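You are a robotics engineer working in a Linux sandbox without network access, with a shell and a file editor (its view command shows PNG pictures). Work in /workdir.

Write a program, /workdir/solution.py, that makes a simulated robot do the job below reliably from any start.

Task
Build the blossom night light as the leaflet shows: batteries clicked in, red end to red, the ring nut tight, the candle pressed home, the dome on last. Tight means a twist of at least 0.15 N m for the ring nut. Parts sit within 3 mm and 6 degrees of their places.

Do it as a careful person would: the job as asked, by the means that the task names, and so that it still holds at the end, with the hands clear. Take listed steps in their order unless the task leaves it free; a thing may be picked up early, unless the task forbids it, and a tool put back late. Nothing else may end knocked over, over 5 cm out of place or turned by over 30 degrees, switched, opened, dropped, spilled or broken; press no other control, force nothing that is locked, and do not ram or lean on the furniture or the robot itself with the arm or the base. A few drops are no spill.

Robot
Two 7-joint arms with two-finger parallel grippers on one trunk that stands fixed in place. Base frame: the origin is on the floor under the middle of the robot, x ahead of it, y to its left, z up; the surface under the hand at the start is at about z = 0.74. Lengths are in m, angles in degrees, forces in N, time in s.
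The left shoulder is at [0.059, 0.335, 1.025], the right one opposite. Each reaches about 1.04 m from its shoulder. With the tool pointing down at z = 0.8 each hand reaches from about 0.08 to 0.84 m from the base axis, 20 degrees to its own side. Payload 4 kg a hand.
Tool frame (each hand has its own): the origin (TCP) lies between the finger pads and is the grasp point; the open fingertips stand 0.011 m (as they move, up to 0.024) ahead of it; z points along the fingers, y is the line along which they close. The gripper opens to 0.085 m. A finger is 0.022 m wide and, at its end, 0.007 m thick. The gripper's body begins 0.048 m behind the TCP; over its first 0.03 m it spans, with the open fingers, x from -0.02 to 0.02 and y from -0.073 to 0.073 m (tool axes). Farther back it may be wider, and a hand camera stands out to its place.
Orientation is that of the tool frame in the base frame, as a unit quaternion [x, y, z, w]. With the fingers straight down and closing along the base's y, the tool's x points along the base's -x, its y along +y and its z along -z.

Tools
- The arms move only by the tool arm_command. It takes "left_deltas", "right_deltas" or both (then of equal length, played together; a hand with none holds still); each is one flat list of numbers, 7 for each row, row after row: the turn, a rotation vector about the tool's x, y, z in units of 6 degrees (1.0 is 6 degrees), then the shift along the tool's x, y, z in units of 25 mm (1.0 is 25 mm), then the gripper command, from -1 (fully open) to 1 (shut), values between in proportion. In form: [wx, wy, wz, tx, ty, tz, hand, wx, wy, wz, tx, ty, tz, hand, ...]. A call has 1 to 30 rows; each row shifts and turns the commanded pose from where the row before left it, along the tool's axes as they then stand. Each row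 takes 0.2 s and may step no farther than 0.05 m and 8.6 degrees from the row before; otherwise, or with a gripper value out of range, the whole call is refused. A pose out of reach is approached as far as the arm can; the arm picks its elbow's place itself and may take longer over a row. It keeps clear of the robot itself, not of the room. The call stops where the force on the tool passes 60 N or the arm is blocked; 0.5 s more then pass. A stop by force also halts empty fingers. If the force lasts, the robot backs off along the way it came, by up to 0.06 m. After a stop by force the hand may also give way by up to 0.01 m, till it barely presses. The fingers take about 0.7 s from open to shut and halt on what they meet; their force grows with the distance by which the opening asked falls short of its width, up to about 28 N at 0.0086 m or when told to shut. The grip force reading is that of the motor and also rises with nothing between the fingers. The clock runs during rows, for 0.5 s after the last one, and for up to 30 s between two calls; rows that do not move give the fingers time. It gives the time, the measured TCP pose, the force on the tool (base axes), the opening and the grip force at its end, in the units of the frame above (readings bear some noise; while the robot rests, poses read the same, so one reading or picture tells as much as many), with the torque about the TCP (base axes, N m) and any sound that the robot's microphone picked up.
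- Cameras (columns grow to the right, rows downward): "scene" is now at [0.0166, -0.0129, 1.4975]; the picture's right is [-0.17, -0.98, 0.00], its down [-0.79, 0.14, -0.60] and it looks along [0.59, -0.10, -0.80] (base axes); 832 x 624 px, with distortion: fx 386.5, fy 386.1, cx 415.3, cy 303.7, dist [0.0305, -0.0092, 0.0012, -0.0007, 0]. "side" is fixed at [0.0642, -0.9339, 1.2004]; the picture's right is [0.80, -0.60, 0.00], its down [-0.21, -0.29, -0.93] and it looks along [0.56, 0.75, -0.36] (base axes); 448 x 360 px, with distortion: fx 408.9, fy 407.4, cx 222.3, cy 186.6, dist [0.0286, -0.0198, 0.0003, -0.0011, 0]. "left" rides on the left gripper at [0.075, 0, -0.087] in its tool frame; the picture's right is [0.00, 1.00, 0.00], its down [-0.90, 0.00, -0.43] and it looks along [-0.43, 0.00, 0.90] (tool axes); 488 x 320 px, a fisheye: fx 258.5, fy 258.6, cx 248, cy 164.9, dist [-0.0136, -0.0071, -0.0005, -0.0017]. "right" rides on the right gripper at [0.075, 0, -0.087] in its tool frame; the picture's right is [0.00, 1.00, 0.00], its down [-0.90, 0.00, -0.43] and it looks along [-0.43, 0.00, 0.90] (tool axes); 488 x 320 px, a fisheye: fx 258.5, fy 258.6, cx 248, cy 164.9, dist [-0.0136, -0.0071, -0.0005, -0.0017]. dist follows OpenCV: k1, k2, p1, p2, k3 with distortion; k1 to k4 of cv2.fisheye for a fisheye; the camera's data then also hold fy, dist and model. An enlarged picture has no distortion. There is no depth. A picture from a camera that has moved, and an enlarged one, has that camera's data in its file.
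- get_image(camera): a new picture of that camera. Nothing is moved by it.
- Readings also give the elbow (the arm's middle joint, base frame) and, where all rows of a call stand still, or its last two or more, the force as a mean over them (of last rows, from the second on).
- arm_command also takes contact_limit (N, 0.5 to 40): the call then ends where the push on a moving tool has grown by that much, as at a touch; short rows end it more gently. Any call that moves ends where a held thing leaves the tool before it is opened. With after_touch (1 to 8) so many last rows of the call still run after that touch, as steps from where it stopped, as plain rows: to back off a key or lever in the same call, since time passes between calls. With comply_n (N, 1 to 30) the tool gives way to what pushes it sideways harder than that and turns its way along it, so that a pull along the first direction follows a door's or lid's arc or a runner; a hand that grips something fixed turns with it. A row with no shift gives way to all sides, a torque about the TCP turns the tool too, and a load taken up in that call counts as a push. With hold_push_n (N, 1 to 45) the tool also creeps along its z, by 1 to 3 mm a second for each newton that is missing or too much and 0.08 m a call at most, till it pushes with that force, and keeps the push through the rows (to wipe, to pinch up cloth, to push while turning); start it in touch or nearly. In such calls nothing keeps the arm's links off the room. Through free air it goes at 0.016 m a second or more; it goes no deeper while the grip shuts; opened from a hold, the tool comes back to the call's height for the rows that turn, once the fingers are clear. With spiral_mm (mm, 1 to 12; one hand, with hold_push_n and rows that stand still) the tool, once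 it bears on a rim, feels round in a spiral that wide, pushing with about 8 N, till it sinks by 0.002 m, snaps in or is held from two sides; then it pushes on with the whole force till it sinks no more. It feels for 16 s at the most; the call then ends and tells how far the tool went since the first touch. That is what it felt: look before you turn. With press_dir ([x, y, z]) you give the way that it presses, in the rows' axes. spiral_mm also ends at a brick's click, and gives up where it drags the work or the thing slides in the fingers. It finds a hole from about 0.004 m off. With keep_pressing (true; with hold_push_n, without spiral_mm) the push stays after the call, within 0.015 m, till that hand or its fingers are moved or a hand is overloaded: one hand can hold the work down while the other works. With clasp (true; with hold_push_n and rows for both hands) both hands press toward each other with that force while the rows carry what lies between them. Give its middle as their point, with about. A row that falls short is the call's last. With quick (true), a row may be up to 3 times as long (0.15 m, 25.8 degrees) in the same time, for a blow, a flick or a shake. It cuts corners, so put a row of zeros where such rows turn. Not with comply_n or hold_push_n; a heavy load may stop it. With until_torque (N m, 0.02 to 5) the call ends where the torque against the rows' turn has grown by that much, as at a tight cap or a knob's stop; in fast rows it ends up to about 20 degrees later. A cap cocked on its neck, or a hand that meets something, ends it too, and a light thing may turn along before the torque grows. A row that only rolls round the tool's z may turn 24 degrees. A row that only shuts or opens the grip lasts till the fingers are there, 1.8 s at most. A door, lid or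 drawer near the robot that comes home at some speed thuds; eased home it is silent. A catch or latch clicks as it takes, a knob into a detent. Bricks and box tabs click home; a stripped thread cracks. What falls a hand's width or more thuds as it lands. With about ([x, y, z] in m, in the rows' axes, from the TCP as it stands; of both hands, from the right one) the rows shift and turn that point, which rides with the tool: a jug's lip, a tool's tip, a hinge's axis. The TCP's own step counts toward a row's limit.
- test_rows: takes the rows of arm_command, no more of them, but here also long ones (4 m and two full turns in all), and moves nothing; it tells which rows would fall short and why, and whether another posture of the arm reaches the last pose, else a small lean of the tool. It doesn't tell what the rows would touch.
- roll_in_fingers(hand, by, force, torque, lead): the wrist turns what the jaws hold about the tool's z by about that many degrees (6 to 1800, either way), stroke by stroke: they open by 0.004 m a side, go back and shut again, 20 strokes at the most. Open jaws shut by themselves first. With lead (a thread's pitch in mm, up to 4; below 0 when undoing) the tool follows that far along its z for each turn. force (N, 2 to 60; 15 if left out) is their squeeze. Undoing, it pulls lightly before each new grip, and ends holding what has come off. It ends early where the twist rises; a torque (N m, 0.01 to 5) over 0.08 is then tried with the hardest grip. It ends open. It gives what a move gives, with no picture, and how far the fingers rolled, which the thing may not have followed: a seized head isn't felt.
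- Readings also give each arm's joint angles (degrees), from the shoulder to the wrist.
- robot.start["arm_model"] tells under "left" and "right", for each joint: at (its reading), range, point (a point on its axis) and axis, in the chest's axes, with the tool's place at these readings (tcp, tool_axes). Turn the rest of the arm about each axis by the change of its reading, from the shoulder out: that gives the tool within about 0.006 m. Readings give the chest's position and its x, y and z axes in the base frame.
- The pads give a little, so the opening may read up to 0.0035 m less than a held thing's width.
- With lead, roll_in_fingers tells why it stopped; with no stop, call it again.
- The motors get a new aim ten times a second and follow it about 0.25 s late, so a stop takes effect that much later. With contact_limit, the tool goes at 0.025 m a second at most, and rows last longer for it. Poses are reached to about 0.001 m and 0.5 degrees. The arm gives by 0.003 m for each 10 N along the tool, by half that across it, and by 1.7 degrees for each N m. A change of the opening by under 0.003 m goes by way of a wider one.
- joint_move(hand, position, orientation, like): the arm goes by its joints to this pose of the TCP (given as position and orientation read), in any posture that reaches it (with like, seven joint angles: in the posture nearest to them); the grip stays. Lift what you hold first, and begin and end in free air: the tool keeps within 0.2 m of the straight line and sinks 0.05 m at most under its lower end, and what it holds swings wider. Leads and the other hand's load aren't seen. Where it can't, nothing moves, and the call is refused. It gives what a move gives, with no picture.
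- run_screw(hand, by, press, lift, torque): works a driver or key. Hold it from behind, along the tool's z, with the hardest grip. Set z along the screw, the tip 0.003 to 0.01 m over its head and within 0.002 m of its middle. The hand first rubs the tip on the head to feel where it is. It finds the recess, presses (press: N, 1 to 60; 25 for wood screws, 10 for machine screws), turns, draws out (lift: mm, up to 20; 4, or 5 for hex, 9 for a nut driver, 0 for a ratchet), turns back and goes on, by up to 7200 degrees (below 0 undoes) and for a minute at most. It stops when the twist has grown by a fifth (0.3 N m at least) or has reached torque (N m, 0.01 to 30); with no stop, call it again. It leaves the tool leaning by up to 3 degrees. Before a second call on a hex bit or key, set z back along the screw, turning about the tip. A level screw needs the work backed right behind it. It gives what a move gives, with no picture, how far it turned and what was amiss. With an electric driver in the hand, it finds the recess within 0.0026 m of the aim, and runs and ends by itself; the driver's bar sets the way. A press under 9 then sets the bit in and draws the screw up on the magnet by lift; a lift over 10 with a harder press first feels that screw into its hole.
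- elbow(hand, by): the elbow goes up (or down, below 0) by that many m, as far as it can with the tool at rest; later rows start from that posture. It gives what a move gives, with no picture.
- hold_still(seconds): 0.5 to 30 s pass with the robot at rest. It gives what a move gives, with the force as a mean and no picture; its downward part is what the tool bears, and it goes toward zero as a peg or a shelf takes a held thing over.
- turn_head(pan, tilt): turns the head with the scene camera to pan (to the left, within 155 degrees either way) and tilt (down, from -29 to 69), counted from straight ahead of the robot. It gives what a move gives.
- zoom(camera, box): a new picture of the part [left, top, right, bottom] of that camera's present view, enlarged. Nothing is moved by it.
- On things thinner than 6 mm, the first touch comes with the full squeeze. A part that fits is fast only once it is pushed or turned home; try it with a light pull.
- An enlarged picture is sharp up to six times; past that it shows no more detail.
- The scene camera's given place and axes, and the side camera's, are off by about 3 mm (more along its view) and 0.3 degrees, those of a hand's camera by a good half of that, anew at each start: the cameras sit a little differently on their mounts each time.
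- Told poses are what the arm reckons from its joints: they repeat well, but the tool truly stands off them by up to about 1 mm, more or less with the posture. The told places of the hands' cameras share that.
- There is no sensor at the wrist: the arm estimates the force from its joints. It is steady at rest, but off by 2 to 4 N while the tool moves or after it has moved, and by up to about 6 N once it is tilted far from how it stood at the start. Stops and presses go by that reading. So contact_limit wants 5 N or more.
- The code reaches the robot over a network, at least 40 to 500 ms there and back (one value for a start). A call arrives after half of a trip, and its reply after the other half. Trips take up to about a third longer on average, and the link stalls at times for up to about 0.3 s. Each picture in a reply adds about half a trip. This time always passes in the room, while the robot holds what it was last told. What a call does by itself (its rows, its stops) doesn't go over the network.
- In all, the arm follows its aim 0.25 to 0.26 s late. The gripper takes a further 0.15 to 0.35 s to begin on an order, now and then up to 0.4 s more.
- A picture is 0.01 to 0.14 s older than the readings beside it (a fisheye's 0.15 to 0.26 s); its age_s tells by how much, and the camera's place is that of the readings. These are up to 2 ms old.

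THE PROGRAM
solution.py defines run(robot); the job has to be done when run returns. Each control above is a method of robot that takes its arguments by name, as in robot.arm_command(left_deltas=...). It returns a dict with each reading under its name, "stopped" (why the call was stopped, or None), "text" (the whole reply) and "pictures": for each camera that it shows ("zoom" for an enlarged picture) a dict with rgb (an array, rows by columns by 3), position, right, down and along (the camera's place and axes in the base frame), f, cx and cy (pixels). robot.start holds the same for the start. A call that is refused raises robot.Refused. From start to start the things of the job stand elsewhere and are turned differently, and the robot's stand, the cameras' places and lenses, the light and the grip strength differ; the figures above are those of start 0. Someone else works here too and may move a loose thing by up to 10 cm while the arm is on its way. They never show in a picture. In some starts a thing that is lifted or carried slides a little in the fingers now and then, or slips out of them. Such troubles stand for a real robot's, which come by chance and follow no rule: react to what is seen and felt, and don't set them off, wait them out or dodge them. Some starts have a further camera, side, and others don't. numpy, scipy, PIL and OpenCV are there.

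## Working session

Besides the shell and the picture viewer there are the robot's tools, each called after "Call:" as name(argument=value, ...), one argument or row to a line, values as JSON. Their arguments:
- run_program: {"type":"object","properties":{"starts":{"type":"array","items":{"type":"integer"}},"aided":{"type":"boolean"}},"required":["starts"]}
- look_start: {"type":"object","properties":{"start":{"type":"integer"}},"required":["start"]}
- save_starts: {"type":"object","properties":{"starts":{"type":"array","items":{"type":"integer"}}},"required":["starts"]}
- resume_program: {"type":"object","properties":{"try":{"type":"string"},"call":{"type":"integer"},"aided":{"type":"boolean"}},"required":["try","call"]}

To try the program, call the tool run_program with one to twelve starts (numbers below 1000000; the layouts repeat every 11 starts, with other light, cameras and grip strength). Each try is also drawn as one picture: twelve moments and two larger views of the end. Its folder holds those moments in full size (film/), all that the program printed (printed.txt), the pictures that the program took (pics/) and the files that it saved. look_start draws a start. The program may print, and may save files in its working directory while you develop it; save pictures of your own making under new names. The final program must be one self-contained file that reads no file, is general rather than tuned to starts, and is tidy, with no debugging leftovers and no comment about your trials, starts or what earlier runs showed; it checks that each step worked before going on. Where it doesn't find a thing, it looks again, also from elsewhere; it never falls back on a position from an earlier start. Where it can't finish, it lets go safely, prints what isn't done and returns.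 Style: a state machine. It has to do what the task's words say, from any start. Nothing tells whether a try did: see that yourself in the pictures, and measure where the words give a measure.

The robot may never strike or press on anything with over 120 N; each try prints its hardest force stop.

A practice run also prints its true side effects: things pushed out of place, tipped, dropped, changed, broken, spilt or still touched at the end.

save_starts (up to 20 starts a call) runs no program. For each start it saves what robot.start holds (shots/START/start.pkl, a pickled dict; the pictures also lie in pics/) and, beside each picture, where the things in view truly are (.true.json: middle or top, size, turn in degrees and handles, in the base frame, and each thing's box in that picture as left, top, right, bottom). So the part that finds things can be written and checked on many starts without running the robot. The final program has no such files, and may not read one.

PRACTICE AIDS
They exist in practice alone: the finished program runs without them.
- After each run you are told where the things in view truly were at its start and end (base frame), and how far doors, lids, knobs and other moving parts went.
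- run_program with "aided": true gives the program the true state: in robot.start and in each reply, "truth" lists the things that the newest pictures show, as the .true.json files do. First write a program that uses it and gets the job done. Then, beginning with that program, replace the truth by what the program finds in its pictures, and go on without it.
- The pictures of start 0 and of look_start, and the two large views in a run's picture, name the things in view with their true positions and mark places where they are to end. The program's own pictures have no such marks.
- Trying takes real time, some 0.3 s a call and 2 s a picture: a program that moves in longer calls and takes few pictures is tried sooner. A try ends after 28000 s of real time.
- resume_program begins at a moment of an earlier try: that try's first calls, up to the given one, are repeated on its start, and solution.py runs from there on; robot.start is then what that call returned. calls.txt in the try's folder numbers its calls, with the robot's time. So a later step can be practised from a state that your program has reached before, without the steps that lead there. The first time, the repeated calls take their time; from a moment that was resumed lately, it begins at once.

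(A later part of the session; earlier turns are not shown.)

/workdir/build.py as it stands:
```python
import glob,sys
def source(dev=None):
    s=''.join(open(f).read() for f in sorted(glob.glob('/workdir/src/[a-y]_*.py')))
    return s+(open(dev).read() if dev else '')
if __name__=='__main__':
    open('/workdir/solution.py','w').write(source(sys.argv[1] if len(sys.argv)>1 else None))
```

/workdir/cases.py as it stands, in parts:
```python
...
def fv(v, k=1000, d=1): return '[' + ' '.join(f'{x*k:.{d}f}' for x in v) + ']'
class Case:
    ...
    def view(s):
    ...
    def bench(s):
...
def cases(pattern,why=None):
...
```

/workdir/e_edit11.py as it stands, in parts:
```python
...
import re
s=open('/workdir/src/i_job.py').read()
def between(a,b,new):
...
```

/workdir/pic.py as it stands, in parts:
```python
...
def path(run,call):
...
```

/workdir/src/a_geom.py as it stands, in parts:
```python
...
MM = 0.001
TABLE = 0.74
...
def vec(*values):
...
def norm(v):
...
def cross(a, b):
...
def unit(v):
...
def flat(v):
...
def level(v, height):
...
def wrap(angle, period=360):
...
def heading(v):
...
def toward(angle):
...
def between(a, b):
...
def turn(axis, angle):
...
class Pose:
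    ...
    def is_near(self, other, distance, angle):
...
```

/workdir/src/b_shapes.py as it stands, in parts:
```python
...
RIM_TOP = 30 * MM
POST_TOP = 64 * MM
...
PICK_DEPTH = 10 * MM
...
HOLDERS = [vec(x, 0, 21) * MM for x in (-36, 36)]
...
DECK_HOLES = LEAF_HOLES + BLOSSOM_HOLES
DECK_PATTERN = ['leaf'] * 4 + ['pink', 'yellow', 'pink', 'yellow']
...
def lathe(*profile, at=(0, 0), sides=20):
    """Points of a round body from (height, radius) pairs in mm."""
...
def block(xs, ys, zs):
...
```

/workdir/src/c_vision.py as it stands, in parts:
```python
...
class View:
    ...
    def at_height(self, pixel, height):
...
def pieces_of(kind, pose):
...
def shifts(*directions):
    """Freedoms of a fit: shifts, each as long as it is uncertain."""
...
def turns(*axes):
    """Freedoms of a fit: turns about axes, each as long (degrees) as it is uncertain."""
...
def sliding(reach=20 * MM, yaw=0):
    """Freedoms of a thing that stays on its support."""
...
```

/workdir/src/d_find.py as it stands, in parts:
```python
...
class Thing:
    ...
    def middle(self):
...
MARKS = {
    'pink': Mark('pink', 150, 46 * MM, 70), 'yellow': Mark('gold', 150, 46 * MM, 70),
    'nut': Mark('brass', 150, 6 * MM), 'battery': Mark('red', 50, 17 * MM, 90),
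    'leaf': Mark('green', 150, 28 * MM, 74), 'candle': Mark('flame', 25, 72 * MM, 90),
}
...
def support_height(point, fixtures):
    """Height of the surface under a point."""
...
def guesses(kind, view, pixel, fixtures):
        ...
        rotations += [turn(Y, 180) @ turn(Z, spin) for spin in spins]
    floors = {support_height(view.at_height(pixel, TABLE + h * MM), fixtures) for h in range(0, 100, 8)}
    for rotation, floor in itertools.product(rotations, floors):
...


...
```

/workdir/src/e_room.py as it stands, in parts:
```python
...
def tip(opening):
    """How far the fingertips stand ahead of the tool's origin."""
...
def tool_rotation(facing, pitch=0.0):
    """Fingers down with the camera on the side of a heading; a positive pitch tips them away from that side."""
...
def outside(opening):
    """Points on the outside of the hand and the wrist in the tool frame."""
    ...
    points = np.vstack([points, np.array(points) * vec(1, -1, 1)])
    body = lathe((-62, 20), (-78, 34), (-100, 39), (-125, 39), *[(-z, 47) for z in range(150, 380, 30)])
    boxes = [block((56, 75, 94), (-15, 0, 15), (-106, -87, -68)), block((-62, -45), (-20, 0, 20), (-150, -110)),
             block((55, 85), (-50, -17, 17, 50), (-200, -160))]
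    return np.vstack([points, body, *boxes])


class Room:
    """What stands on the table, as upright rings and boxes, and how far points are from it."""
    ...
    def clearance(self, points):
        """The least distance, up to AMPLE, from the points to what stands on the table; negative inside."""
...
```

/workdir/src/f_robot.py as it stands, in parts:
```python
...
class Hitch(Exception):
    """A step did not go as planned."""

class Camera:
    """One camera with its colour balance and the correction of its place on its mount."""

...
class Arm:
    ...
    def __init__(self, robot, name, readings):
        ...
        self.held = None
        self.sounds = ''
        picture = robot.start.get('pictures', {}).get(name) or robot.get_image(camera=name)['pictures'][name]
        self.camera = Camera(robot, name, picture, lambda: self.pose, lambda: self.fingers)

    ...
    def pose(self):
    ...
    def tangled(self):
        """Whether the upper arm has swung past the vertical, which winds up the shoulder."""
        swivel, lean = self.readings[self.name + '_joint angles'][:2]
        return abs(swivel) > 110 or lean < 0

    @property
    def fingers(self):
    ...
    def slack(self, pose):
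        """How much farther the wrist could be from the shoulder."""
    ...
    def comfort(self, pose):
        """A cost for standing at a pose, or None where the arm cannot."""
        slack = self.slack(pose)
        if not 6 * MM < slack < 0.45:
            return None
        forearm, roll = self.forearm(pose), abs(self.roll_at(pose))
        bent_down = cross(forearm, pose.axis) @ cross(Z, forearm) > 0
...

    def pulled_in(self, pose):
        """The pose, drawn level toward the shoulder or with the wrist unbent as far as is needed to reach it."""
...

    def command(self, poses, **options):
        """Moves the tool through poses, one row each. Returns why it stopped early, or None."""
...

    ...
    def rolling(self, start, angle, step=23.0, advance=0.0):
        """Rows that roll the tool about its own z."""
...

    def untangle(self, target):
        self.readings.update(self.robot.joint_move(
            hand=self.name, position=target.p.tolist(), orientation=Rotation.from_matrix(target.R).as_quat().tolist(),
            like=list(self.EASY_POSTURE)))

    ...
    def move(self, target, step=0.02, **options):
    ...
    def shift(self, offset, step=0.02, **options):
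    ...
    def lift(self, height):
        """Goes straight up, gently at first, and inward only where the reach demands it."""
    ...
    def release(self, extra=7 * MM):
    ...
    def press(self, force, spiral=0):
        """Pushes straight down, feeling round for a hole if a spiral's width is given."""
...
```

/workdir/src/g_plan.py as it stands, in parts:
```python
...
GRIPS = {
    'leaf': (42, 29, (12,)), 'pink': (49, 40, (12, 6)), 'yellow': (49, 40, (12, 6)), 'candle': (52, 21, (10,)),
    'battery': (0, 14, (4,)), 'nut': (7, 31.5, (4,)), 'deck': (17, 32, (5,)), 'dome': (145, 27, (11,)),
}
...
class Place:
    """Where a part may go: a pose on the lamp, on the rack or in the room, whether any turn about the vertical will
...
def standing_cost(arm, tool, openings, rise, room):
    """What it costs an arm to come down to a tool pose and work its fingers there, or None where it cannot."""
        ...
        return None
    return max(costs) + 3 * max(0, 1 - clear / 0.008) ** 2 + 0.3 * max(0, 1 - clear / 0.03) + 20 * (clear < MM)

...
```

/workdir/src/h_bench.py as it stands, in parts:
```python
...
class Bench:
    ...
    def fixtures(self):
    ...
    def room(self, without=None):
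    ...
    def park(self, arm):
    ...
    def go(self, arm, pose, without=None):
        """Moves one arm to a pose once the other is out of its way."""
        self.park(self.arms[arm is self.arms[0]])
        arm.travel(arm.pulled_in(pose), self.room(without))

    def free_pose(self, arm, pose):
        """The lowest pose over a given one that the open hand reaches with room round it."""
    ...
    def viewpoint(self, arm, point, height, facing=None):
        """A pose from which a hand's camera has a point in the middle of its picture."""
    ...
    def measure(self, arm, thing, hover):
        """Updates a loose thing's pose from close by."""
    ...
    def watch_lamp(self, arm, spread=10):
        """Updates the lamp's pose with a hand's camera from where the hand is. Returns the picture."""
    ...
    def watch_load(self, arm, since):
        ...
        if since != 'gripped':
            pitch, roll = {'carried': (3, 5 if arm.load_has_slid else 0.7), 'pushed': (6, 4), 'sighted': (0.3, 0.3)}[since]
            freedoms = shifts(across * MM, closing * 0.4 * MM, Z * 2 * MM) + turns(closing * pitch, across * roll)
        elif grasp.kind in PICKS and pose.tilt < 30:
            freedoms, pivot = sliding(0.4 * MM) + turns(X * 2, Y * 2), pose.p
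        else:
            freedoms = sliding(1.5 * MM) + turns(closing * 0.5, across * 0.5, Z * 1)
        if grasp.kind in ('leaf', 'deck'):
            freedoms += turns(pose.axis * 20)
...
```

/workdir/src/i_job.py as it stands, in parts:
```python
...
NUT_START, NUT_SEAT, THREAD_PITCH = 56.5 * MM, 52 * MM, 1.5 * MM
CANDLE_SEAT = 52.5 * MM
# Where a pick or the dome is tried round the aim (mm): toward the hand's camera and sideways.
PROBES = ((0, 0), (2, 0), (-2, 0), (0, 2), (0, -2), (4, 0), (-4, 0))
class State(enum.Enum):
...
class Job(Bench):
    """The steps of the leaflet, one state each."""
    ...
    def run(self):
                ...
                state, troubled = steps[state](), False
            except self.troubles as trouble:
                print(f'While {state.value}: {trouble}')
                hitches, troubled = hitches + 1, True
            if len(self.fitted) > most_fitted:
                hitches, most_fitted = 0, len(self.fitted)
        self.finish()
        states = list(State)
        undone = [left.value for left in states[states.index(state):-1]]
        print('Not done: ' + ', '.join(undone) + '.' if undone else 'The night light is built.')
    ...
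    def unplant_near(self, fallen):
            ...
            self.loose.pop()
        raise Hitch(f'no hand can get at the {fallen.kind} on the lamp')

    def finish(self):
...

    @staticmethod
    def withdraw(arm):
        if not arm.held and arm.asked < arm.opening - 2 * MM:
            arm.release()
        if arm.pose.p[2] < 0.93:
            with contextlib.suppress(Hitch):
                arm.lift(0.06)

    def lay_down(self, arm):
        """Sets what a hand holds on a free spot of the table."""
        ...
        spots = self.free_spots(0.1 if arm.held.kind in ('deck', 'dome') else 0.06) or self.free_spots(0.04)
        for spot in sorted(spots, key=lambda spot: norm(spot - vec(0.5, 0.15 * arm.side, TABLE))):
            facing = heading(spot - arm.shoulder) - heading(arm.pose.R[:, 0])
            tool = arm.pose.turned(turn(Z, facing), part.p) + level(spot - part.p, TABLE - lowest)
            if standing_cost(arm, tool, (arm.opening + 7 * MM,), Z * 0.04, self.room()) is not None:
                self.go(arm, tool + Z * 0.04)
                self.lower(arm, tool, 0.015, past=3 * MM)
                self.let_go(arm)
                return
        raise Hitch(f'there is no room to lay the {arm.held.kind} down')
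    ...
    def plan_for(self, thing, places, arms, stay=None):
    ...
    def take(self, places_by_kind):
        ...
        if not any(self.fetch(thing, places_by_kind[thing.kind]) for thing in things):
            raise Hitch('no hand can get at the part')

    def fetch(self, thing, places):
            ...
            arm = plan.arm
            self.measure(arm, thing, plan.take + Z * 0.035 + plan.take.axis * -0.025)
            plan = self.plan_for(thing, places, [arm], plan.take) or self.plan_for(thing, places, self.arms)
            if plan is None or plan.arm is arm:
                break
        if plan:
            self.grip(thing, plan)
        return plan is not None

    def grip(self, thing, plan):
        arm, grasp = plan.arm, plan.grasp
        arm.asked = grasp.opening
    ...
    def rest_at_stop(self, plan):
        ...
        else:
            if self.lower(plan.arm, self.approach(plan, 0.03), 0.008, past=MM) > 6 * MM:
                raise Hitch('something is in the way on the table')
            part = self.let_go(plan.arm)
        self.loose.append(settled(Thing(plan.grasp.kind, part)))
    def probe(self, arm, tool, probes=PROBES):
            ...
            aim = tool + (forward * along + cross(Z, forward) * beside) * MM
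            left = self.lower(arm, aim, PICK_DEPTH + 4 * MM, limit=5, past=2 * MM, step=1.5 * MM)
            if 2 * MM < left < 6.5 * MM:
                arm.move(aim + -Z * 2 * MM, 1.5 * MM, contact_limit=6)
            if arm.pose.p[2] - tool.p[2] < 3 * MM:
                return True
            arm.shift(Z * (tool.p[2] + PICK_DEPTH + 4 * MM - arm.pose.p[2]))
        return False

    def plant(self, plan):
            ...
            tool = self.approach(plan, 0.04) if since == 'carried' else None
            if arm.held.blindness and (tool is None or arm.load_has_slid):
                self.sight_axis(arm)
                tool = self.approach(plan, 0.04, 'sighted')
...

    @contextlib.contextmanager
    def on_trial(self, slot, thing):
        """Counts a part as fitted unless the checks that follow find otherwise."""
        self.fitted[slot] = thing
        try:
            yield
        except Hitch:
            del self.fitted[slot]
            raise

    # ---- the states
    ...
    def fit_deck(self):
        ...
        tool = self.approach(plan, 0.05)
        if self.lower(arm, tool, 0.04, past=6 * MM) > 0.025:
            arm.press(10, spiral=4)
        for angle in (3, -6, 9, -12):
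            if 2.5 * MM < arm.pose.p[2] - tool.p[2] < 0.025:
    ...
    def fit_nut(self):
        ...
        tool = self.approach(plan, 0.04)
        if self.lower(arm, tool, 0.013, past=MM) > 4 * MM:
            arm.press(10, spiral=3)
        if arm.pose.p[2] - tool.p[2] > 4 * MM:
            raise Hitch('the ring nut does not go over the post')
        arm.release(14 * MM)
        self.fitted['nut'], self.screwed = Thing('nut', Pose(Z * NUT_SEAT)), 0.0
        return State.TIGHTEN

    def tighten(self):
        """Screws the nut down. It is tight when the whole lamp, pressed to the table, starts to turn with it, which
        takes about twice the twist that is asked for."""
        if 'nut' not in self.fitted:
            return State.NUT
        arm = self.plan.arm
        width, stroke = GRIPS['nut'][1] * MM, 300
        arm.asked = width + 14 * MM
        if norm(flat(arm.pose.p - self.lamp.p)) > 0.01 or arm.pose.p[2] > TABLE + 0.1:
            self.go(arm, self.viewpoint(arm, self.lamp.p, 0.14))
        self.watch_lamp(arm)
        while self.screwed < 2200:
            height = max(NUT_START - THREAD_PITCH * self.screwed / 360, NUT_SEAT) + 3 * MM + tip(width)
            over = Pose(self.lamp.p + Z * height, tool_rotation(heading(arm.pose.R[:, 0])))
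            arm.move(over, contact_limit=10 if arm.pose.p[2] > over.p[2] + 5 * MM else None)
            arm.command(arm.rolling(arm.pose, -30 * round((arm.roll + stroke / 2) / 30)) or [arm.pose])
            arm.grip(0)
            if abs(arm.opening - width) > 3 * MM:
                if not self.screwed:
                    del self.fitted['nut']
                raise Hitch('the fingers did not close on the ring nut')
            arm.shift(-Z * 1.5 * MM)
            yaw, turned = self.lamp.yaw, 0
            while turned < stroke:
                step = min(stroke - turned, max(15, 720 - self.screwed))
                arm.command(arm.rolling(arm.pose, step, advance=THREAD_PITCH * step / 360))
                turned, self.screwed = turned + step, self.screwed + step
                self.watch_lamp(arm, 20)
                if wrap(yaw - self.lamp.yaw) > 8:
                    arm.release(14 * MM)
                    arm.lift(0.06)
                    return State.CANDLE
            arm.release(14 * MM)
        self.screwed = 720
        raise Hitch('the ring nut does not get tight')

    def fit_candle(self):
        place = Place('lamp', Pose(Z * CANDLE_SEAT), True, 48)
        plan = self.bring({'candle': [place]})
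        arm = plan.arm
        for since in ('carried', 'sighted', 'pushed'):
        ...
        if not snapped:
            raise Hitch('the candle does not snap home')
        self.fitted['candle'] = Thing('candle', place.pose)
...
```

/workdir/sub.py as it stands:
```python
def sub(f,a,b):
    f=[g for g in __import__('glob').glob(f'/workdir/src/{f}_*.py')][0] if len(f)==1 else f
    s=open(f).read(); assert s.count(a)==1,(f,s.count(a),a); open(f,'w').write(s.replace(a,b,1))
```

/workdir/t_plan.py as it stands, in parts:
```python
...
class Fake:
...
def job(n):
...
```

```bash
cd /workdir; cp -r src src_021; cat > /tmp/e.py <<'E'
import sys; sys.path.insert(0,'/workdir')
from sub import sub
# A: flipped wrist
sub('f','''        """Whether the upper arm has swung past the vertical, which winds up the shoulder."""
        swivel, lean = self.readings[self.name + '_joint angles'][:2]
        return abs(swivel) > 110 or lean < 0
''','''        """Whether the upper arm has swung past the vertical or the wrist has flipped, which winds up the joints."""
        swivel, lean, *_, wrist, _ = self.readings[self.name + '_joint angles']
        return abs(swivel) > 110 or lean < 0 or wrist < 0
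''')
sub('f','''    def untangle(self, target):
        self.readings''','''    def untangle(self, target):
        if self.pose.p[2] < 1:
            self.move(self.pulled_in(self.pose + Z * (1.02 - self.pose.p[2])))
        self.readings''')
sub('h','''        self.park(self.arms[arm is self.arms[0]])
        arm.travel''','''        self.park(self.arms[arm is self.arms[0]])
        if arm.tangled:
            self.park(arm)
        arm.travel''')
# C: the wrist keeps off the trunk and the other arm
sub('f','''        slack = self.slack(pose)
        if not 6 * MM < slack < 0.45:
            return None
''','''        slack, wrist = self.slack(pose), flat(pose.p - pose.axis * self.hand)
        near_body = wrist[0] < 0.15 or norm(wrist - vec(0.19, -0.37 * self.side, 0)) < 0.25
        if near_body or not 6 * MM < slack < 0.45:
            return None
''')
# B: snags
sub('f','''        self.sounds = ''
        picture''','''        self.sounds = ''
        self.snags = []  # tool poses at which something went wrong
        picture''')
sub('g','''    return max(costs) + 3 * max''','''    snags = sum(tool.is_near(snag, 25 * MM, 20) for snag in arm.snags)
    return 12 * snags + max(costs) + 3 * max''')
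sub('f','''    def command(self, poses, **options):''','''    @contextlib.contextmanager
    def trying(self, tool):
        """Notes a tool pose as one to avoid if the work there goes wrong."""
        try:
            yield
        except Hitch:
            self.snags.append(tool)
            raise

    def command(self, poses, **options):''')
sub('i','''            self.measure(arm, thing, plan.take + Z * 0.035 + plan.take.axis * -0.025)
''','''            with arm.trying(plan.take):
                self.measure(arm, thing, plan.take + Z * 0.035 + plan.take.axis * -0.025)
''')
sub('i','''        if plan:
            self.grip(thing, plan)
''','''        if plan:
            with plan.arm.trying(plan.take):
                self.grip(thing, plan)
''')
sub('i','''            if self.lower(plan.arm, self.approach(plan, 0.03), 0.008, past=MM) > 6 * MM:
                raise Hitch('something is in the way on the table')
''','''            with plan.arm.trying(plan.put):
                if self.lower(plan.arm, self.approach(plan, 0.03), 0.008, past=MM) > 6 * MM:
                    raise Hitch('something is in the way on the table')
''')
sub('i','''                self.go(arm, tool + Z * 0.04)
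                self.lower(arm, tool, 0.015, past=3 * MM)
                self.let_go(arm)
''','''                with arm.trying(tool):
                    self.go(arm, tool + Z * 0.04)
                    self.lower(arm, tool, 0.015, past=3 * MM)
                self.let_go(arm)
''')
sub('i','''                hitches, most_fitted = 0, len(self.fitted)
''','''                hitches, most_fitted = 0, len(self.fitted)
                for arm in self.arms:
                    arm.snags.clear()
''')
sub('i','''        for spot in sorted(spots, key=lambda spot: norm(spot - vec(0.5, 0.15 * arm.side, TABLE))):
''','''        for spot in sorted(spots, key=lambda spot: norm(spot - vec(0.5, 0.15 * arm.side, TABLE))):
''')
sub('i','''            if standing_cost(arm, tool, (arm.opening + 7 * MM,), Z * 0.04, self.room()) is not None:
''','''            cost = standing_cost(arm, tool, (arm.opening + 7 * MM,), Z * 0.04, self.room())
            if cost is not None and cost < 10:
''')
# D: nut and deck
sub('i','''    @staticmethod
    def press_home(''','''    @staticmethod
    def ease_down(arm, tool, height, spiral):
        """While a part is caught more than a height over its place, presses it straight and then feels round."""
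        for width in (0, spiral):
            if arm.pose.p[2] - tool.p[2] > height:
                arm.press(10, width)

    @staticmethod
    def press_home(''')
sub('i','''        if self.lower(arm, tool, 0.04, past=6 * MM) > 0.025:
            arm.press(10, spiral=4)
        for angle in (3, -6, 9, -12):''','''        self.lower(arm, tool, 0.04, past=6 * MM)
        self.ease_down(arm, tool, 0.025, spiral=4)
        for angle in (0, 3, -6, 9, -12):''')
sub('i','''        if self.lower(arm, tool, 0.013, past=MM) > 4 * MM:
            arm.press(10, spiral=3)
''','''        self.lower(arm, tool, 0.013, past=MM)
        self.ease_down(arm, tool, 4 * MM, spiral=3)
''')
sub('i','''        arm.release(14 * MM)
        self.fitted['nut'], self''','''        arm.release(14 * MM)
        arm.lift(0.02)
        self.fitted['nut'], self''')
old=open('/workdir/src/i_job.py').read()
a=old.index('    def tighten(self):'); b=old.index('    def fit_candle(self):')
new='''    def tighten(self):
        if 'nut' not in self.fitted:
            return State.NUT
        arm, width = self.plan.arm, GRIPS['nut'][1] * MM
        arm.asked = width + 14 * MM
        if norm(flat(arm.pose.p - self.lamp.p)) > 0.01 or arm.pose.p[2] > TABLE + 0.12:
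            self.go(arm, self.viewpoint(arm, self.lamp.p, 0.14))
        self.watch_lamp(arm)
        while self.screwed < 2400:
            height = max(NUT_START - THREAD_PITCH * self.screwed / 360, NUT_SEAT) + 3 * MM + tip(width)
            over = Pose(self.lamp.p + Z * height, tool_rotation(heading(arm.pose.R[:, 0])))
            if arm.pose.p[2] > over.p[2] + 5 * MM:
                arm.move(Pose(level(over.p, arm.pose.p[2]), over.R))
                arm.move(over, contact_limit=10)
            arm.move(over)
            arm.command(arm.rolling(arm.pose, -30 * round((arm.roll + STROKE / 2) / 30)) or [arm.pose])
            arm.grip(0)
            if abs(arm.opening - width) > 3 * MM:
                if not self.screwed:
                    del self.fitted['nut']
                raise Hitch('the fingers did not close on the ring nut')
            arm.shift(-Z * 1.5 * MM)
            tight = self.turn_nut(arm)
            arm.release(14 * MM)
            if tight:
                arm.lift(0.06)
                return State.CANDLE
        self.screwed = FREE_TURN
        raise Hitch('the ring nut does not get tight')

    def turn_nut(self, arm):
        """Turns the gripped nut by one stroke. Returns whether it is tight: the whole lamp, pressed to the table,
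        turns with it, or its corners keep forcing the jaws apart. Either takes about twice the twist asked for."""
        yaw, end, openings = self.lamp.yaw, self.screwed + STROKE, [arm.opening]
        while self.screwed < end:
            step = min(end - self.screwed, max(15, FREE_TURN - self.screwed))
            arm.command(arm.rolling(arm.pose, step, advance=THREAD_PITCH * step / 360))
            self.screwed += step
            self.watch_lamp(arm, 20)
            openings.append(arm.opening)
            if wrap(yaw - self.lamp.yaw) > 8 or np.sum(openings > np.minimum.accumulate(openings) + MM / 2) > 5:
                return self.screwed > FREE_TURN + 180
        return False

'''
open('/workdir/src/i_job.py','w').write(old[:a]+new+old[b:])
sub('i','''CANDLE_SEAT = 52.5 * MM
''','''STROKE, FREE_TURN = 300, 720  # the wrist's turn for one grip, and how far the nut surely runs free
CANDLE_SEAT = 52.5 * MM
''')
sub('h','''            freedoms = sliding(1.5 * MM) + turns(closing * 0.5, across * 0.5, Z * 1)
''','''            freedoms = shifts(cross(closing, Z) * 2 * MM, closing * 0.4 * MM) + turns(closing / 2, across / 2, Z)
''')
# E: depth of a pick seen end-on
sub('h','''            pitch, roll = {'carried': (3, 5 if arm.load_has_slid else 0.7), 'pushed': (6, 4), 'sighted': (0.3, 0.3)}[since]
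            freedoms = shifts(across * MM, closing * 0.4 * MM, Z * 2 * MM) + turns(closing * pitch, across * roll)
''','''            pitch, roll = {'carried': (3, 5 if arm.load_has_slid else 0.7), 'pushed': (6, 4)}.get(since, (0.3, 0.3))
            sinking = Z * (2 - 1.7 * grasp.blindness) * MM
            freedoms = shifts(across * MM, closing * 0.4 * MM, sinking) + turns(closing * pitch, across * roll)
''')
sub('i','''            left = self.lower(arm, aim, PICK_DEPTH + 4 * MM, limit=5, past=2 * MM, step=1.5 * MM)
            if 2 * MM < left < 6.5 * MM:
                arm.move(aim + -Z * 2 * MM, 1.5 * MM, contact_limit=6)
            if arm.pose.p[2] - tool.p[2] < 3 * MM:
                return True
            arm.shift(Z * (tool.p[2] + PICK_DEPTH + 4 * MM - arm.pose.p[2]))
''','''            left = self.lower(arm, aim, PICK_DEPTH + 4 * MM, limit=5, past=2 * MM, step=1.5 * MM)
            if 2 * MM < left < 6.5 * MM:
                arm.move(aim + -Z * 2 * MM, 1.5 * MM, contact_limit=6)
            if arm.pose.p[2] - tool.p[2] < 4 * MM:
                return True
            arm.shift(Z * max(tool.p[2] + PICK_DEPTH + 4 * MM - arm.pose.p[2], 3 * MM))
''')
sub('i','''            if arm.held.blindness and (tool is None or arm.load_has_slid):
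''','''            if tool is None or (arm.held.blindness and arm.load_has_slid):
''')
# F: outline of the wrist
sub('e','''    body = lathe((-62, 20), (-78, 34), (-100, 39), (-125, 39), *[(-z, 47) for z in range(150, 380, 30)])
    boxes = [block((56, 75, 94), (-15, 0, 15), (-106, -87, -68)), block((-62, -45), (-20, 0, 20), (-150, -110)),
             block((55, 85), (-50, -17, 17, 50), (-200, -160))]
''','''    body = lathe((-62, 20), (-78, 34), *[(-z, 39 if z < 140 else 47) for z in range(95, 380, 18)])
    boxes = [block((56, 75, 94), (-15, 0, 15), (-106, -87, -68)),
             block((-65, -48), range(-24, 25, 12), range(-185, -109, 15)),
             block((55, 70, 85), range(-51, 52, 17), (-200, -180, -160))]
''')
E
python3 /tmp/e.py; cat sub.py; sed -n 30,40p src/b_shapes.py; grep -n "def sliding" -A8 src/c_vision.py; grep -n "^def fit" -A28 src/c_vision.py
```

```text
def sub(f,a,b):
    f=[g for g in __import__('glob').glob(f'/workdir/src/{f}_*.py')][0] if len(f)==1 else f
    s=open(f).read(); assert s.count(a)==1,(f,s.count(a),a); open(f,'w').write(s.replace(a,b,1))
def block(xs, ys, zs):
    return np.array(list(itertools.product(xs, ys, zs)), float) * MM


def tube(colour, inner, outer, low, high, sides=12):
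    angles = np.arange(sides + 1) * 360 / sides
    return [(colour, np.array([toward(a) * r + Z * h for a in pair for r in (inner, outer) for h in (low, high)]) * MM)
            for pair in zip(angles, angles[1:])]


def blade(angle, *profile):
235:def sliding(reach=20 * MM, yaw=0):
236-    """Freedoms of a thing that stays on its support."""
237-    return shifts(X * reach, Y * reach) + (turns(Z * yaw) if yaw else [])
238-
239-
211:def fit(matches, pose, freedoms, pivot=None, sigmas=(4, 4, 2, 2, 1, 1, 1)):
212-    """Moves a pose within its freedoms until its drawing lies on the pictures. Returns the pose and its score."""
213-    moves, spins = (np.array(part) for part in zip(*freedoms))
214-    pivot = pose.p if pivot is None else pivot
215-    lever = np.linalg.norm(pose(matches[0].points) - pivot, axis=1).max()
216-    probes = matches[0].step / (np.linalg.norm(moves, axis=1) + lever * np.linalg.norm(spins, axis=1))
217-
218-    def moved(amounts):
219-        return pose.turned(cv2.Rodrigues(amounts @ spins)[0], pivot) + amounts @ moves
220-
221-    def misfit(amounts, sigma):
222-        return np.concatenate([match.misfit(moved(amounts), sigma) for match in matches] + [doubt * amounts])
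223-
224-    amounts = np.zeros(len(freedoms))
225-    for sigma in sigmas:
226-        doubt = max(match.doubt(moved(amounts), sigma) for match in matches) + 0.1
227-        error = misfit(amounts, sigma)
228-        slopes = np.array([(misfit(amounts + probe, sigma) - misfit(amounts - probe, sigma)) / (2 * probe.sum())
229-                           for probe in np.diag(probes * max(0.6, sigma / 2))])
230-        step = -np.linalg.solve(slopes @ slopes.T, slopes @ error)
231-        amounts = min((amounts + k * step for k in (0, 0.5, 1, 1.7)), key=lambda a: norm(misfit(a, sigma)))
232-    return moved(amounts), float(np.mean([match.score(moved(amounts)) for match in matches]))
233-
234-
235-def sliding(reach=20 * MM, yaw=0):
236-    """Freedoms of a thing that stays on its support."""
237-    return shifts(X * reach, Y * reach) + (turns(Z * yaw) if yaw else [])
238-
239-
```

```bash
cd /workdir; cat >> src/g_plan.py <<'E'

def best_push(thing, arms, room):
    """An arm and the tool poses between which its shut fingers push a part to a more open spot, or None."""
    body = np.vstack(pieces_of(thing.kind, thing.pose))
    centre, grip = (body.min(0) + body.max(0)) / 2, thing.pose(Z * GRIPS[thing.kind][0] * MM)
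    hand = Pose(grip + Z * 0.02, tool_rotation(heading(thing.pose.axis)))(outside(round(GRIPS[thing.kind][1] * MM, 3)))
    around = level(centre, body[:, 2].min()) + lathe((2, 35))

    def drawback(path):
        distance = min(norm(flat(centre + path - arm.shoulder)) for arm in arms)
        astray = max(0, distance - 0.7) + max(0, 0.35 - centre[0] - path[0]) + max(0, abs(centre[1] + path[1]) - 0.45)
        return astray + 0.05 * norm(path) - room.clearance(hand + path) - room.clearance(around + path) / 2

    paths = [toward(angle) * length for angle in range(0, 360, 15) for length in (0.03, 0.06, 0.1, 0.14)]
    itself = Room([thing])
    for path in sorted(paths, key=drawback):
        steps = np.outer(np.arange(0, 1.01, 0.125), path)
        if min(room.clearance(body + step) for step in steps) < min(room.clearance(body), 0) - 3 * MM:
            continue
        for lean, aside, arm, facing, height in itertools.product(
                (0, 25, 40, 52), (0, 35, -35), arms, range(0, 360, 45), (3, 8)):
            rotation = turn(toward(heading(centre - arm.shoulder) + aside - 90), lean)
            rotation = rotation @ tool_rotation(heading(path) + facing)
            start = Pose(level(centre, body[:, 2].min() + (height + lean / 5) * MM) - rotation @ Z * tip(0), rotation)
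            if (aside and not lean) or arm.comfort(start) is None:
                continue
            while itself.clearance(start(outside(0.0))) < 3 * MM:
                start += unit(path) * -3 * MM
            costs = (standing_cost(arm, start + step, (0,), Z * 0.03, room) for step in steps)
            if all(cost is not None and cost < 10 for cost in costs):
                return arm, start, start + (path + unit(path) * 3 * MM)
    return None

E
cat > /tmp/e.py <<'E'
import sys; sys.path.insert(0,'/workdir')
from sub import sub
sub('i','''            raise Hitch('no hand can get at the part')
''','''            any(self.nudge(thing) for thing in things)
            raise Hitch(f'no hand can grip the {things[0].kind} where it is')
''')
sub('i','''        raise Hitch(f'no hand can get at the {fallen.kind} on the lamp')
''','''        self.nudge(fallen)
        raise Hitch(f'no hand can grip the {fallen.kind} on the lamp')
''')
sub('i','''    def grip(self, thing, plan):
''','''    def nudge(self, thing):
        """Pushes a part toward open space with shut fingers. Returns False where there is no room for that."""
        push = best_push(thing, self.arms, self.room(without=thing))
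        if push:
            arm, start, end = push
            arm.asked = 0
            with arm.trying(start):
                self.go(arm, start + Z * 0.04)
                if arm.move(start, contact_limit=6) and not arm.pose.is_near(start, 3 * MM, 3):
                    raise Hitch(f'the hand met something on its way down beside the {thing.kind}')
            arm.snags += [start] * bool(arm.move(end, contact_limit=8))
            arm.shift(unit(start.p - end.p) * 3 * MM)
        return push is not None

    def grip(self, thing, plan):
''')
# candle
sub('f','''class Camera:''','''class Impasse(Exception):
    """A step failed in a way that trying again cannot mend."""


class Camera:''')
sub('i','''            except self.troubles as trouble:
                print(f'While {state.value}: {trouble}')
                hitches, troubled = hitches + 1, True
''','''            except Impasse as trouble:
                print(f'While {state.value}: {trouble}')
                break
            except self.troubles as trouble:
                print(f'While {state.value}: {trouble}')
                hitches, troubled = hitches + 1, True
''')
sub('i',"raise Hitch('the candle does not snap home')","raise Impasse('the candle does not snap home')")
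sub('d','''    floors = {support''','''    if kind == 'candle' and 'base' in fixtures:
        in_post = fixtures['base'] + Z * (POST_TOP - 3 * MM)
        if norm(view.at_height(pixel, in_post.p[2] + mark.height) - in_post(Z * mark.height)) < 20 * MM:
            yield in_post
    floors = {support''')
E
python3 /tmp/e.py; cat > t_push.py <<'E'
from cases import *
from t_plan import Fake
def jobof(c):
    J=Job(Fake(0)); b=c.bench(); J.lamp,J.boards,J.fitted,J.loose=b.lamp,b.boards,b.fitted,b.loose; return J
if __name__=='__main__':
  for r,kind,near in (('021_start36','leaf',(.618,.018)),('021_start37','battery',(.908,.02)),('021_start39','candle',(.6,.01)),('021_start40','battery',(.58,-.23))):
    c=[c for c in cases(r) if 'measure' in c.why][-1]; J=jobof(c)
    t=min((t for t in J.loose if t.kind==kind),key=lambda t:norm(t.middle[:2]-near))
    t0=time.time(); p=best_push(t,J.arms,J.room(without=t))
    print(r,fv(t.middle),'h%.0f'%heading(t.pose.axis),'%.0fs'%(time.time()-t0),p and (p[0].name,fv(p[1](Z*tip(0))),'path',fv(p[2].p-p[1].p),'lean %.0f'%between(p[1].axis,-Z),'f%.0f'%heading(p[1].R[:,0])))
E
OMP_NUM_THREADS=1 python3 t_push.py
```

```text
021_start36 [619.7 23.6 750.0] h82 0s ('left', '[622.4 -19.9 743.0]', 'path', '[0.0 143.0 0.0]', 'lean 0', 'f90')
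021_start37 [892.4 17.9 747.2] h-171 12s None
021_start39 [570.7 4.0 750.5] h-171 4s None
021_start40 [597.5 -227.0 761.2] h-8 3s None
```

```bash
cd /workdir; ls shots/*/pics | head -20; ls shots/*/pics/*side*.png | head -20; grep -n "leaflet" src/b_shapes.py; ls runs/021_start37/film | head -20
```

```text
shots/0/pics:
000_left.json
000_left.png
000_left.true.json
000_right.json
000_right.png
000_right.true.json
000_scene.json
000_scene.png
000_scene.true.json
000_side.json
000_side.png
000_side.true.json

shots/1/pics:
000_left.json
000_left.png
000_left.true.json
000_right.json
000_right.png
shots/0/pics/000_side.png
shots/1/pics/000_side.png
shots/10/pics/000_side.png
shots/11/pics/000_side.png
shots/12/pics/000_side.png
shots/13/pics/000_side.png
shots/14/pics/000_side.png
shots/15/pics/000_side.png
shots/16/pics/000_side.png
shots/17/pics/000_side.png
shots/18/pics/000_side.png
shots/19/pics/000_side.png
shots/2/pics/000_side.png
shots/3/pics/000_side.png
shots/4/pics/000_side.png
shots/5/pics/000_side.png
shots/6/pics/000_side.png
shots/7/pics/000_side.png
shots/8/pics/000_side.png
shots/9/pics/000_side.png
85:    'leaflet': [('paper', vec([0, 210, 5], [0, -210, 5], [185, -210, 265], [185, 210, 265]) * MM)],
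00_0s.png
01_13s.png
02_33s.png
03_54s.png
04_81s.png
05_99s.png
06_112s.png
07_139s.png
08_170s.png
09_210s.png
10_240s.png
11_281s.png
```

```bash
cd /workdir; python3 - <<'E'
import cv2,numpy as np
a=cv2.imread('shots/4/pics/000_side.png'); b=cv2.imread('runs/021_start37/film/09_210s.png')
print(a.shape,b.shape)
h=520
cv2.imwrite('v/a.png',np.hstack([cv2.resize(i,(int(i.shape[1]*h/i.shape[0]),h),interpolation=cv2.INTER_CUBIC) for i in (a,b)]))
E
```

```text
(360, 448, 3) (400, 640, 3)
```

View /workdir/v/a.png

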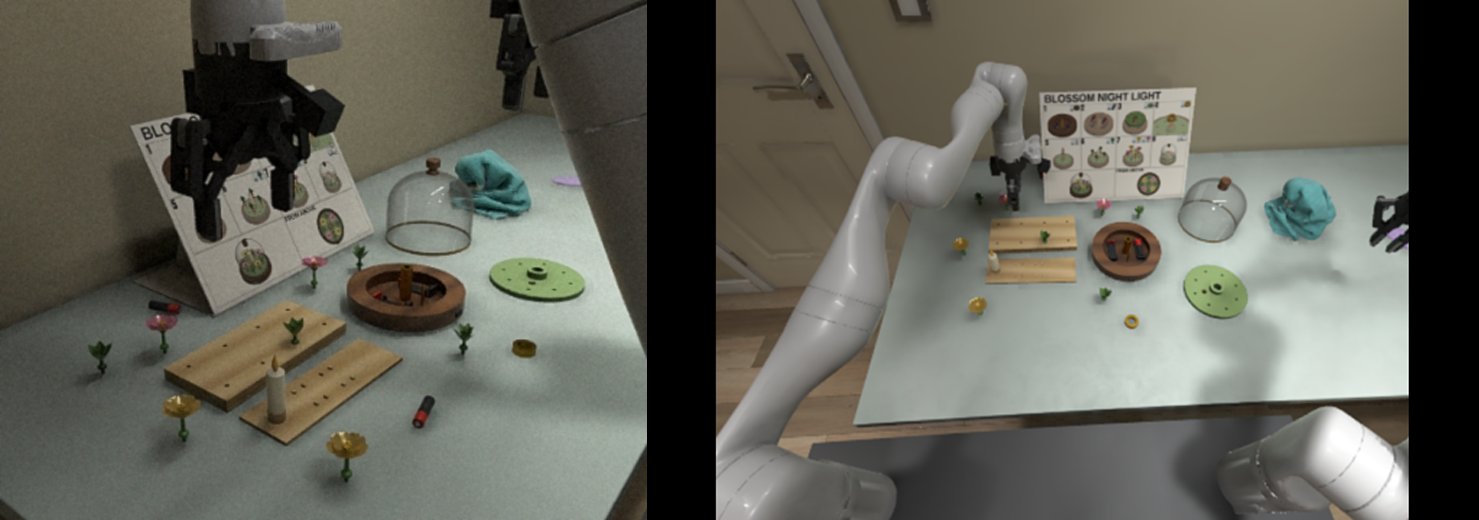

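```bash
cd /workdir; cat > t_drop.py <<'E'
from cases import *
from t_plan import job
rng=np.random.default_rng(int(sys.argv[2])); import collections
cnt=collections.Counter()
def places(J,kind):
    if kind=='battery': return [Place('lamp', Pose(h, turn(X, -90)), False, 21, slot=('battery', i)) for i,h in enumerate(HOLDERS)]
    if kind=='candle': return [Place('lamp', Pose(Z * CANDLE_SEAT), True, 48)]
    if kind=='nut': return [Place('lamp', Pose(Z * NUT_START), True, 1)]
    return [Place('lamp', Pose(h + Z * (RIM_TOP - PICK_DEPTH)), True, 45, slot=('pick', i)) for i,(h,k) in enumerate(zip(DECK_HOLES,DECK_PATTERN)) if k==kind]
for it in range(int(sys.argv[1])):
    n=int(rng.integers(11)); J=job(n); kind=str(rng.choice(['battery','candle','leaf','leaf','pink','yellow','nut']))
    order=['battery','deck','nut','candle','leaf','pink','yellow']; k=order.index(kind)
    own=[t for t in J.loose if t.kind==kind]
    if not own: continue
    src=own[rng.integers(len(own))]
    J.loose=[t for t in J.loose if t is not src and (t.kind not in order or order.index(t.kind)>=min(k,5))]
    if k>1: J.fitted['deck']=Thing('deck',Pose(Z*RIM_TOP))
    if k>3: J.fitted['candle']=Thing('candle',Pose(Z*CANDLE_SEAT))
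    if k>4:
        for i in range(4): J.fitted['pick',i]=Thing('leaf',Pose(DECK_HOLES[i]+Z*(RIM_TOP-PICK_DEPTH)))
    room=J.room()
    for _ in range(200):
        p=src.pose.p+(J.lamp.p-src.pose.p)*rng.random()+flat(rng.normal(size=3))*0.04
        if norm(flat(p-J.lamp.p))<0.09: continue
        R=turn(Z,rng.random()*360)@turn(Y,MARKS[kind].lean)
        pts=np.vstack(pieces_of(kind,Pose(np.zeros(3),R)))
        t=Thing(kind,Pose(level(p,support_height(p,J.fixtures)-pts[:,2].min()),R),measured=True)
        if room.clearance(np.vstack(pieces_of(kind,t.pose))+Z*.002)>0: break
    J.loose.append(t); t0=time.time()
    plan=J.plan_for(t,places(J,kind),J.arms); key='plan' if plan and plan.cost<20 else 'tight' if plan else 'none'
    if key!='plan':
        t1=time.time(); p=best_push(t,J.arms,J.room(without=t)); dt=time.time()-t1
        if p:
            t.pose=t.pose+(p[2].p-p[1].p); q=J.plan_for(t,places(J,kind),J.arms); key+='+push'+('+plan' if q and q.cost<20 else '+tight' if q else '')
        print(n,kind,fv(t.middle,d=0),'lamp dist %.0f'%(1000*norm(flat(t.middle-J.lamp.p))),key,plan and round(plan.cost),p and fv(p[2].p-p[1].p,d=0),'%.0fs %.0fs'%(t1-t0,dt),flush=True)
    cnt[key]+=1
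print(cnt)
E
(OMP_NUM_THREADS=1 timeout 560 python3 t_drop.py 130 1 > /tmp/d1.txt 2>&1 &) ; OMP_NUM_THREADS=1 timeout 560 python3 t_drop.py 130 2 > /tmp/d2.txt 2>&1; sleep 20; tail -n 30 /tmp/d1.txt /tmp/d2.txt
```

```text
==> /tmp/d1.txt <==
10 leaf [614 340 770] lamp dist 474 tight+push+tight 22 [-37 138 0] 2s 1s
1 yellow [425 175 764] lamp dist 269 tight+push+plan 21 [-124 71 0] 5s 4s
5 leaf [673 -195 752] lamp dist 131 none+push+plan None [-16 -61 0] 6s 1s
1 leaf [587 76 752] lamp dist 120 none None None 6s 8s
7 leaf [470 235 752] lamp dist 439 tight+push+plan 23 [0 143 0] 1s 0s
0 battery [613 -355 747] lamp dist 152 tight+push+plan 26 [51 -89 0] 2s 5s
3 yellow [466 -297 758] lamp dist 204 tight+push+plan 21 [-72 -124 0] 3s 9s
2 leaf [721 -160 752] lamp dist 149 tight+push+plan 20 [9 -32 0] 1s 0s
6 pink [768 266 758] lamp dist 391 tight+push+tight 23 [-73 73 0] 4s 0s
5 yellow [711 -20 758] lamp dist 152 none+push+plan None [0 -143 0] 7s 4s
10 leaf [630 -235 752] lamp dist 105 none+push None [33 0 0] 3s 9s
10 leaf [528 41 770] lamp dist 190 tight+push+plan 23 [-103 0 0] 1s 0s
4 battery [716 26 747] lamp dist 269 none+push+plan None [-63 0 0] 4s 0s
Counter({'plan': 117, 'tight+push+plan': 6, 'none+push+plan': 3, 'tight+push+tight': 2, 'none': 1, 'none+push': 1})

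==> /tmp/d2.txt <==
0 candle [533 209 756] lamp dist 430 tight+push+plan 42 [0 63 0] 2s 3s
2 leaf [733 80 752] lamp dist 317 none+push+plan None [-61 16 0] 2s 8s
9 pink [895 261 758] lamp dist 445 tight+push+plan 40 [-37 138 0] 5s 5s
1 candle [436 64 750] lamp dist 181 none+push+plan None [-143 0 0] 4s 1s
4 pink [648 -119 758] lamp dist 113 none+push+plan None [-16 29 0] 10s 4s
9 pink [886 316 758] lamp dist 491 none+push+plan None [-72 124 0] 3s 2s
4 battery [729 -171 747] lamp dist 162 tight+push 29 [0 33 0] 2s 6s
4 pink [738 195 776] lamp dist 429 tight+push+tight 23 [37 138 0] 3s 0s
4 battery [749 69 747] lamp dist 323 tight+push+plan 31 [-103 0 0] 1s 0s
3 candle [653 -109 750] lamp dist 100 none+push None [-33 0 0] 3s 2s
2 leaf [691 -110 752] lamp dist 143 tight+push+plan 30 [-16 -29 0] 3s 2s
10 yellow [495 3 776] lamp dist 173 tight+push+plan 21 [-138 37 0] 3s 0s
10 leaf [413 206 752] lamp dist 388 tight+push+plan 21 [-9 32 0] 2s 0s
9 pink [766 238 758] lamp dist 382 tight+push+plan 22 [-72 124 0] 2s 0s
0 candle [493 158 756] lamp dist 394 none+push+plan None [-23 23 0] 5s 7s
1 leaf [693 37 752] lamp dist 138 none+push+plan None [61 -16 0] 4s 0s
9 candle [618 -68 750] lamp dist 105 tight+push+plan 42 [0 -33 0] 1s 0s
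5 yellow [685 346 776] lamp dist 460 tight+push+plan 24 [72 124 0] 3s 0s
Counter({'plan': 112, 'tight+push+plan': 9, 'none+push+plan': 6, 'tight+push': 1, 'tight+push+tight': 1, 'none+push': 1})
```

```bash
cd /workdir; python3 build.py ov.py; python3 -m pyflakes solution.py 2>/dev/null | head; OMP_NUM_THREADS=1 timeout 500 python3 t_plan.py 0 4 7 9 2>&1 | cut -c1-600
```

```text
0 lamp [0.64 -0.21] batt(0.45,-0.07) l c4.4 t8->la t14 | nut(0.73,0.10) l c0.3 t0->ro t0 | nut(0.39,-0.02) r c0.3 t0->la t0 | pink(0.63,0.25) r c6.0 t24->la t24 | yell~(0.72,-0.02) l c8.5 t8->ro t8 4s | yell~(0.42,-0.02) l c11.8 t32->la t38
4 lamp [0.57 -0.20] batt(0.84,0.04) l c10.5 t40->ro t0 | batt(0.36,-0.05) r c3.0 t0->la t12 | pink(0.75,0.12) r c6.3 t24->la t24
7 lamp [0.58 -0.19] batt(0.80,0.09) l c4.9 t12->la t10 | batt(0.85,0.07) l c18.3 t40->ro t40 | batt(0.39,-0.08) r c2.9 t0->la t12 | yell(0.68,0.19) l c4.6 t16->la t16
9 lamp [0.70 -0.14] batt(0.58,0.09) r c6.5 t8->la t14 | batt(0.61,0.25) l c1.5 t0->ro t0 | batt(0.39,0.01) r c5.9 t18->la t17 | leaf(0.83,0.13) l c8.8 t24->la t24 | leaf(0.79,0.19) l c7.3 t8->ra t8 | leaf(0.67,-0.00) r c0.8 t0->la t0 | yell(0.60,0.33) r c7.6 t24->la t24 | pink(0.93,0.20) l c10.1 t32->la t32
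```

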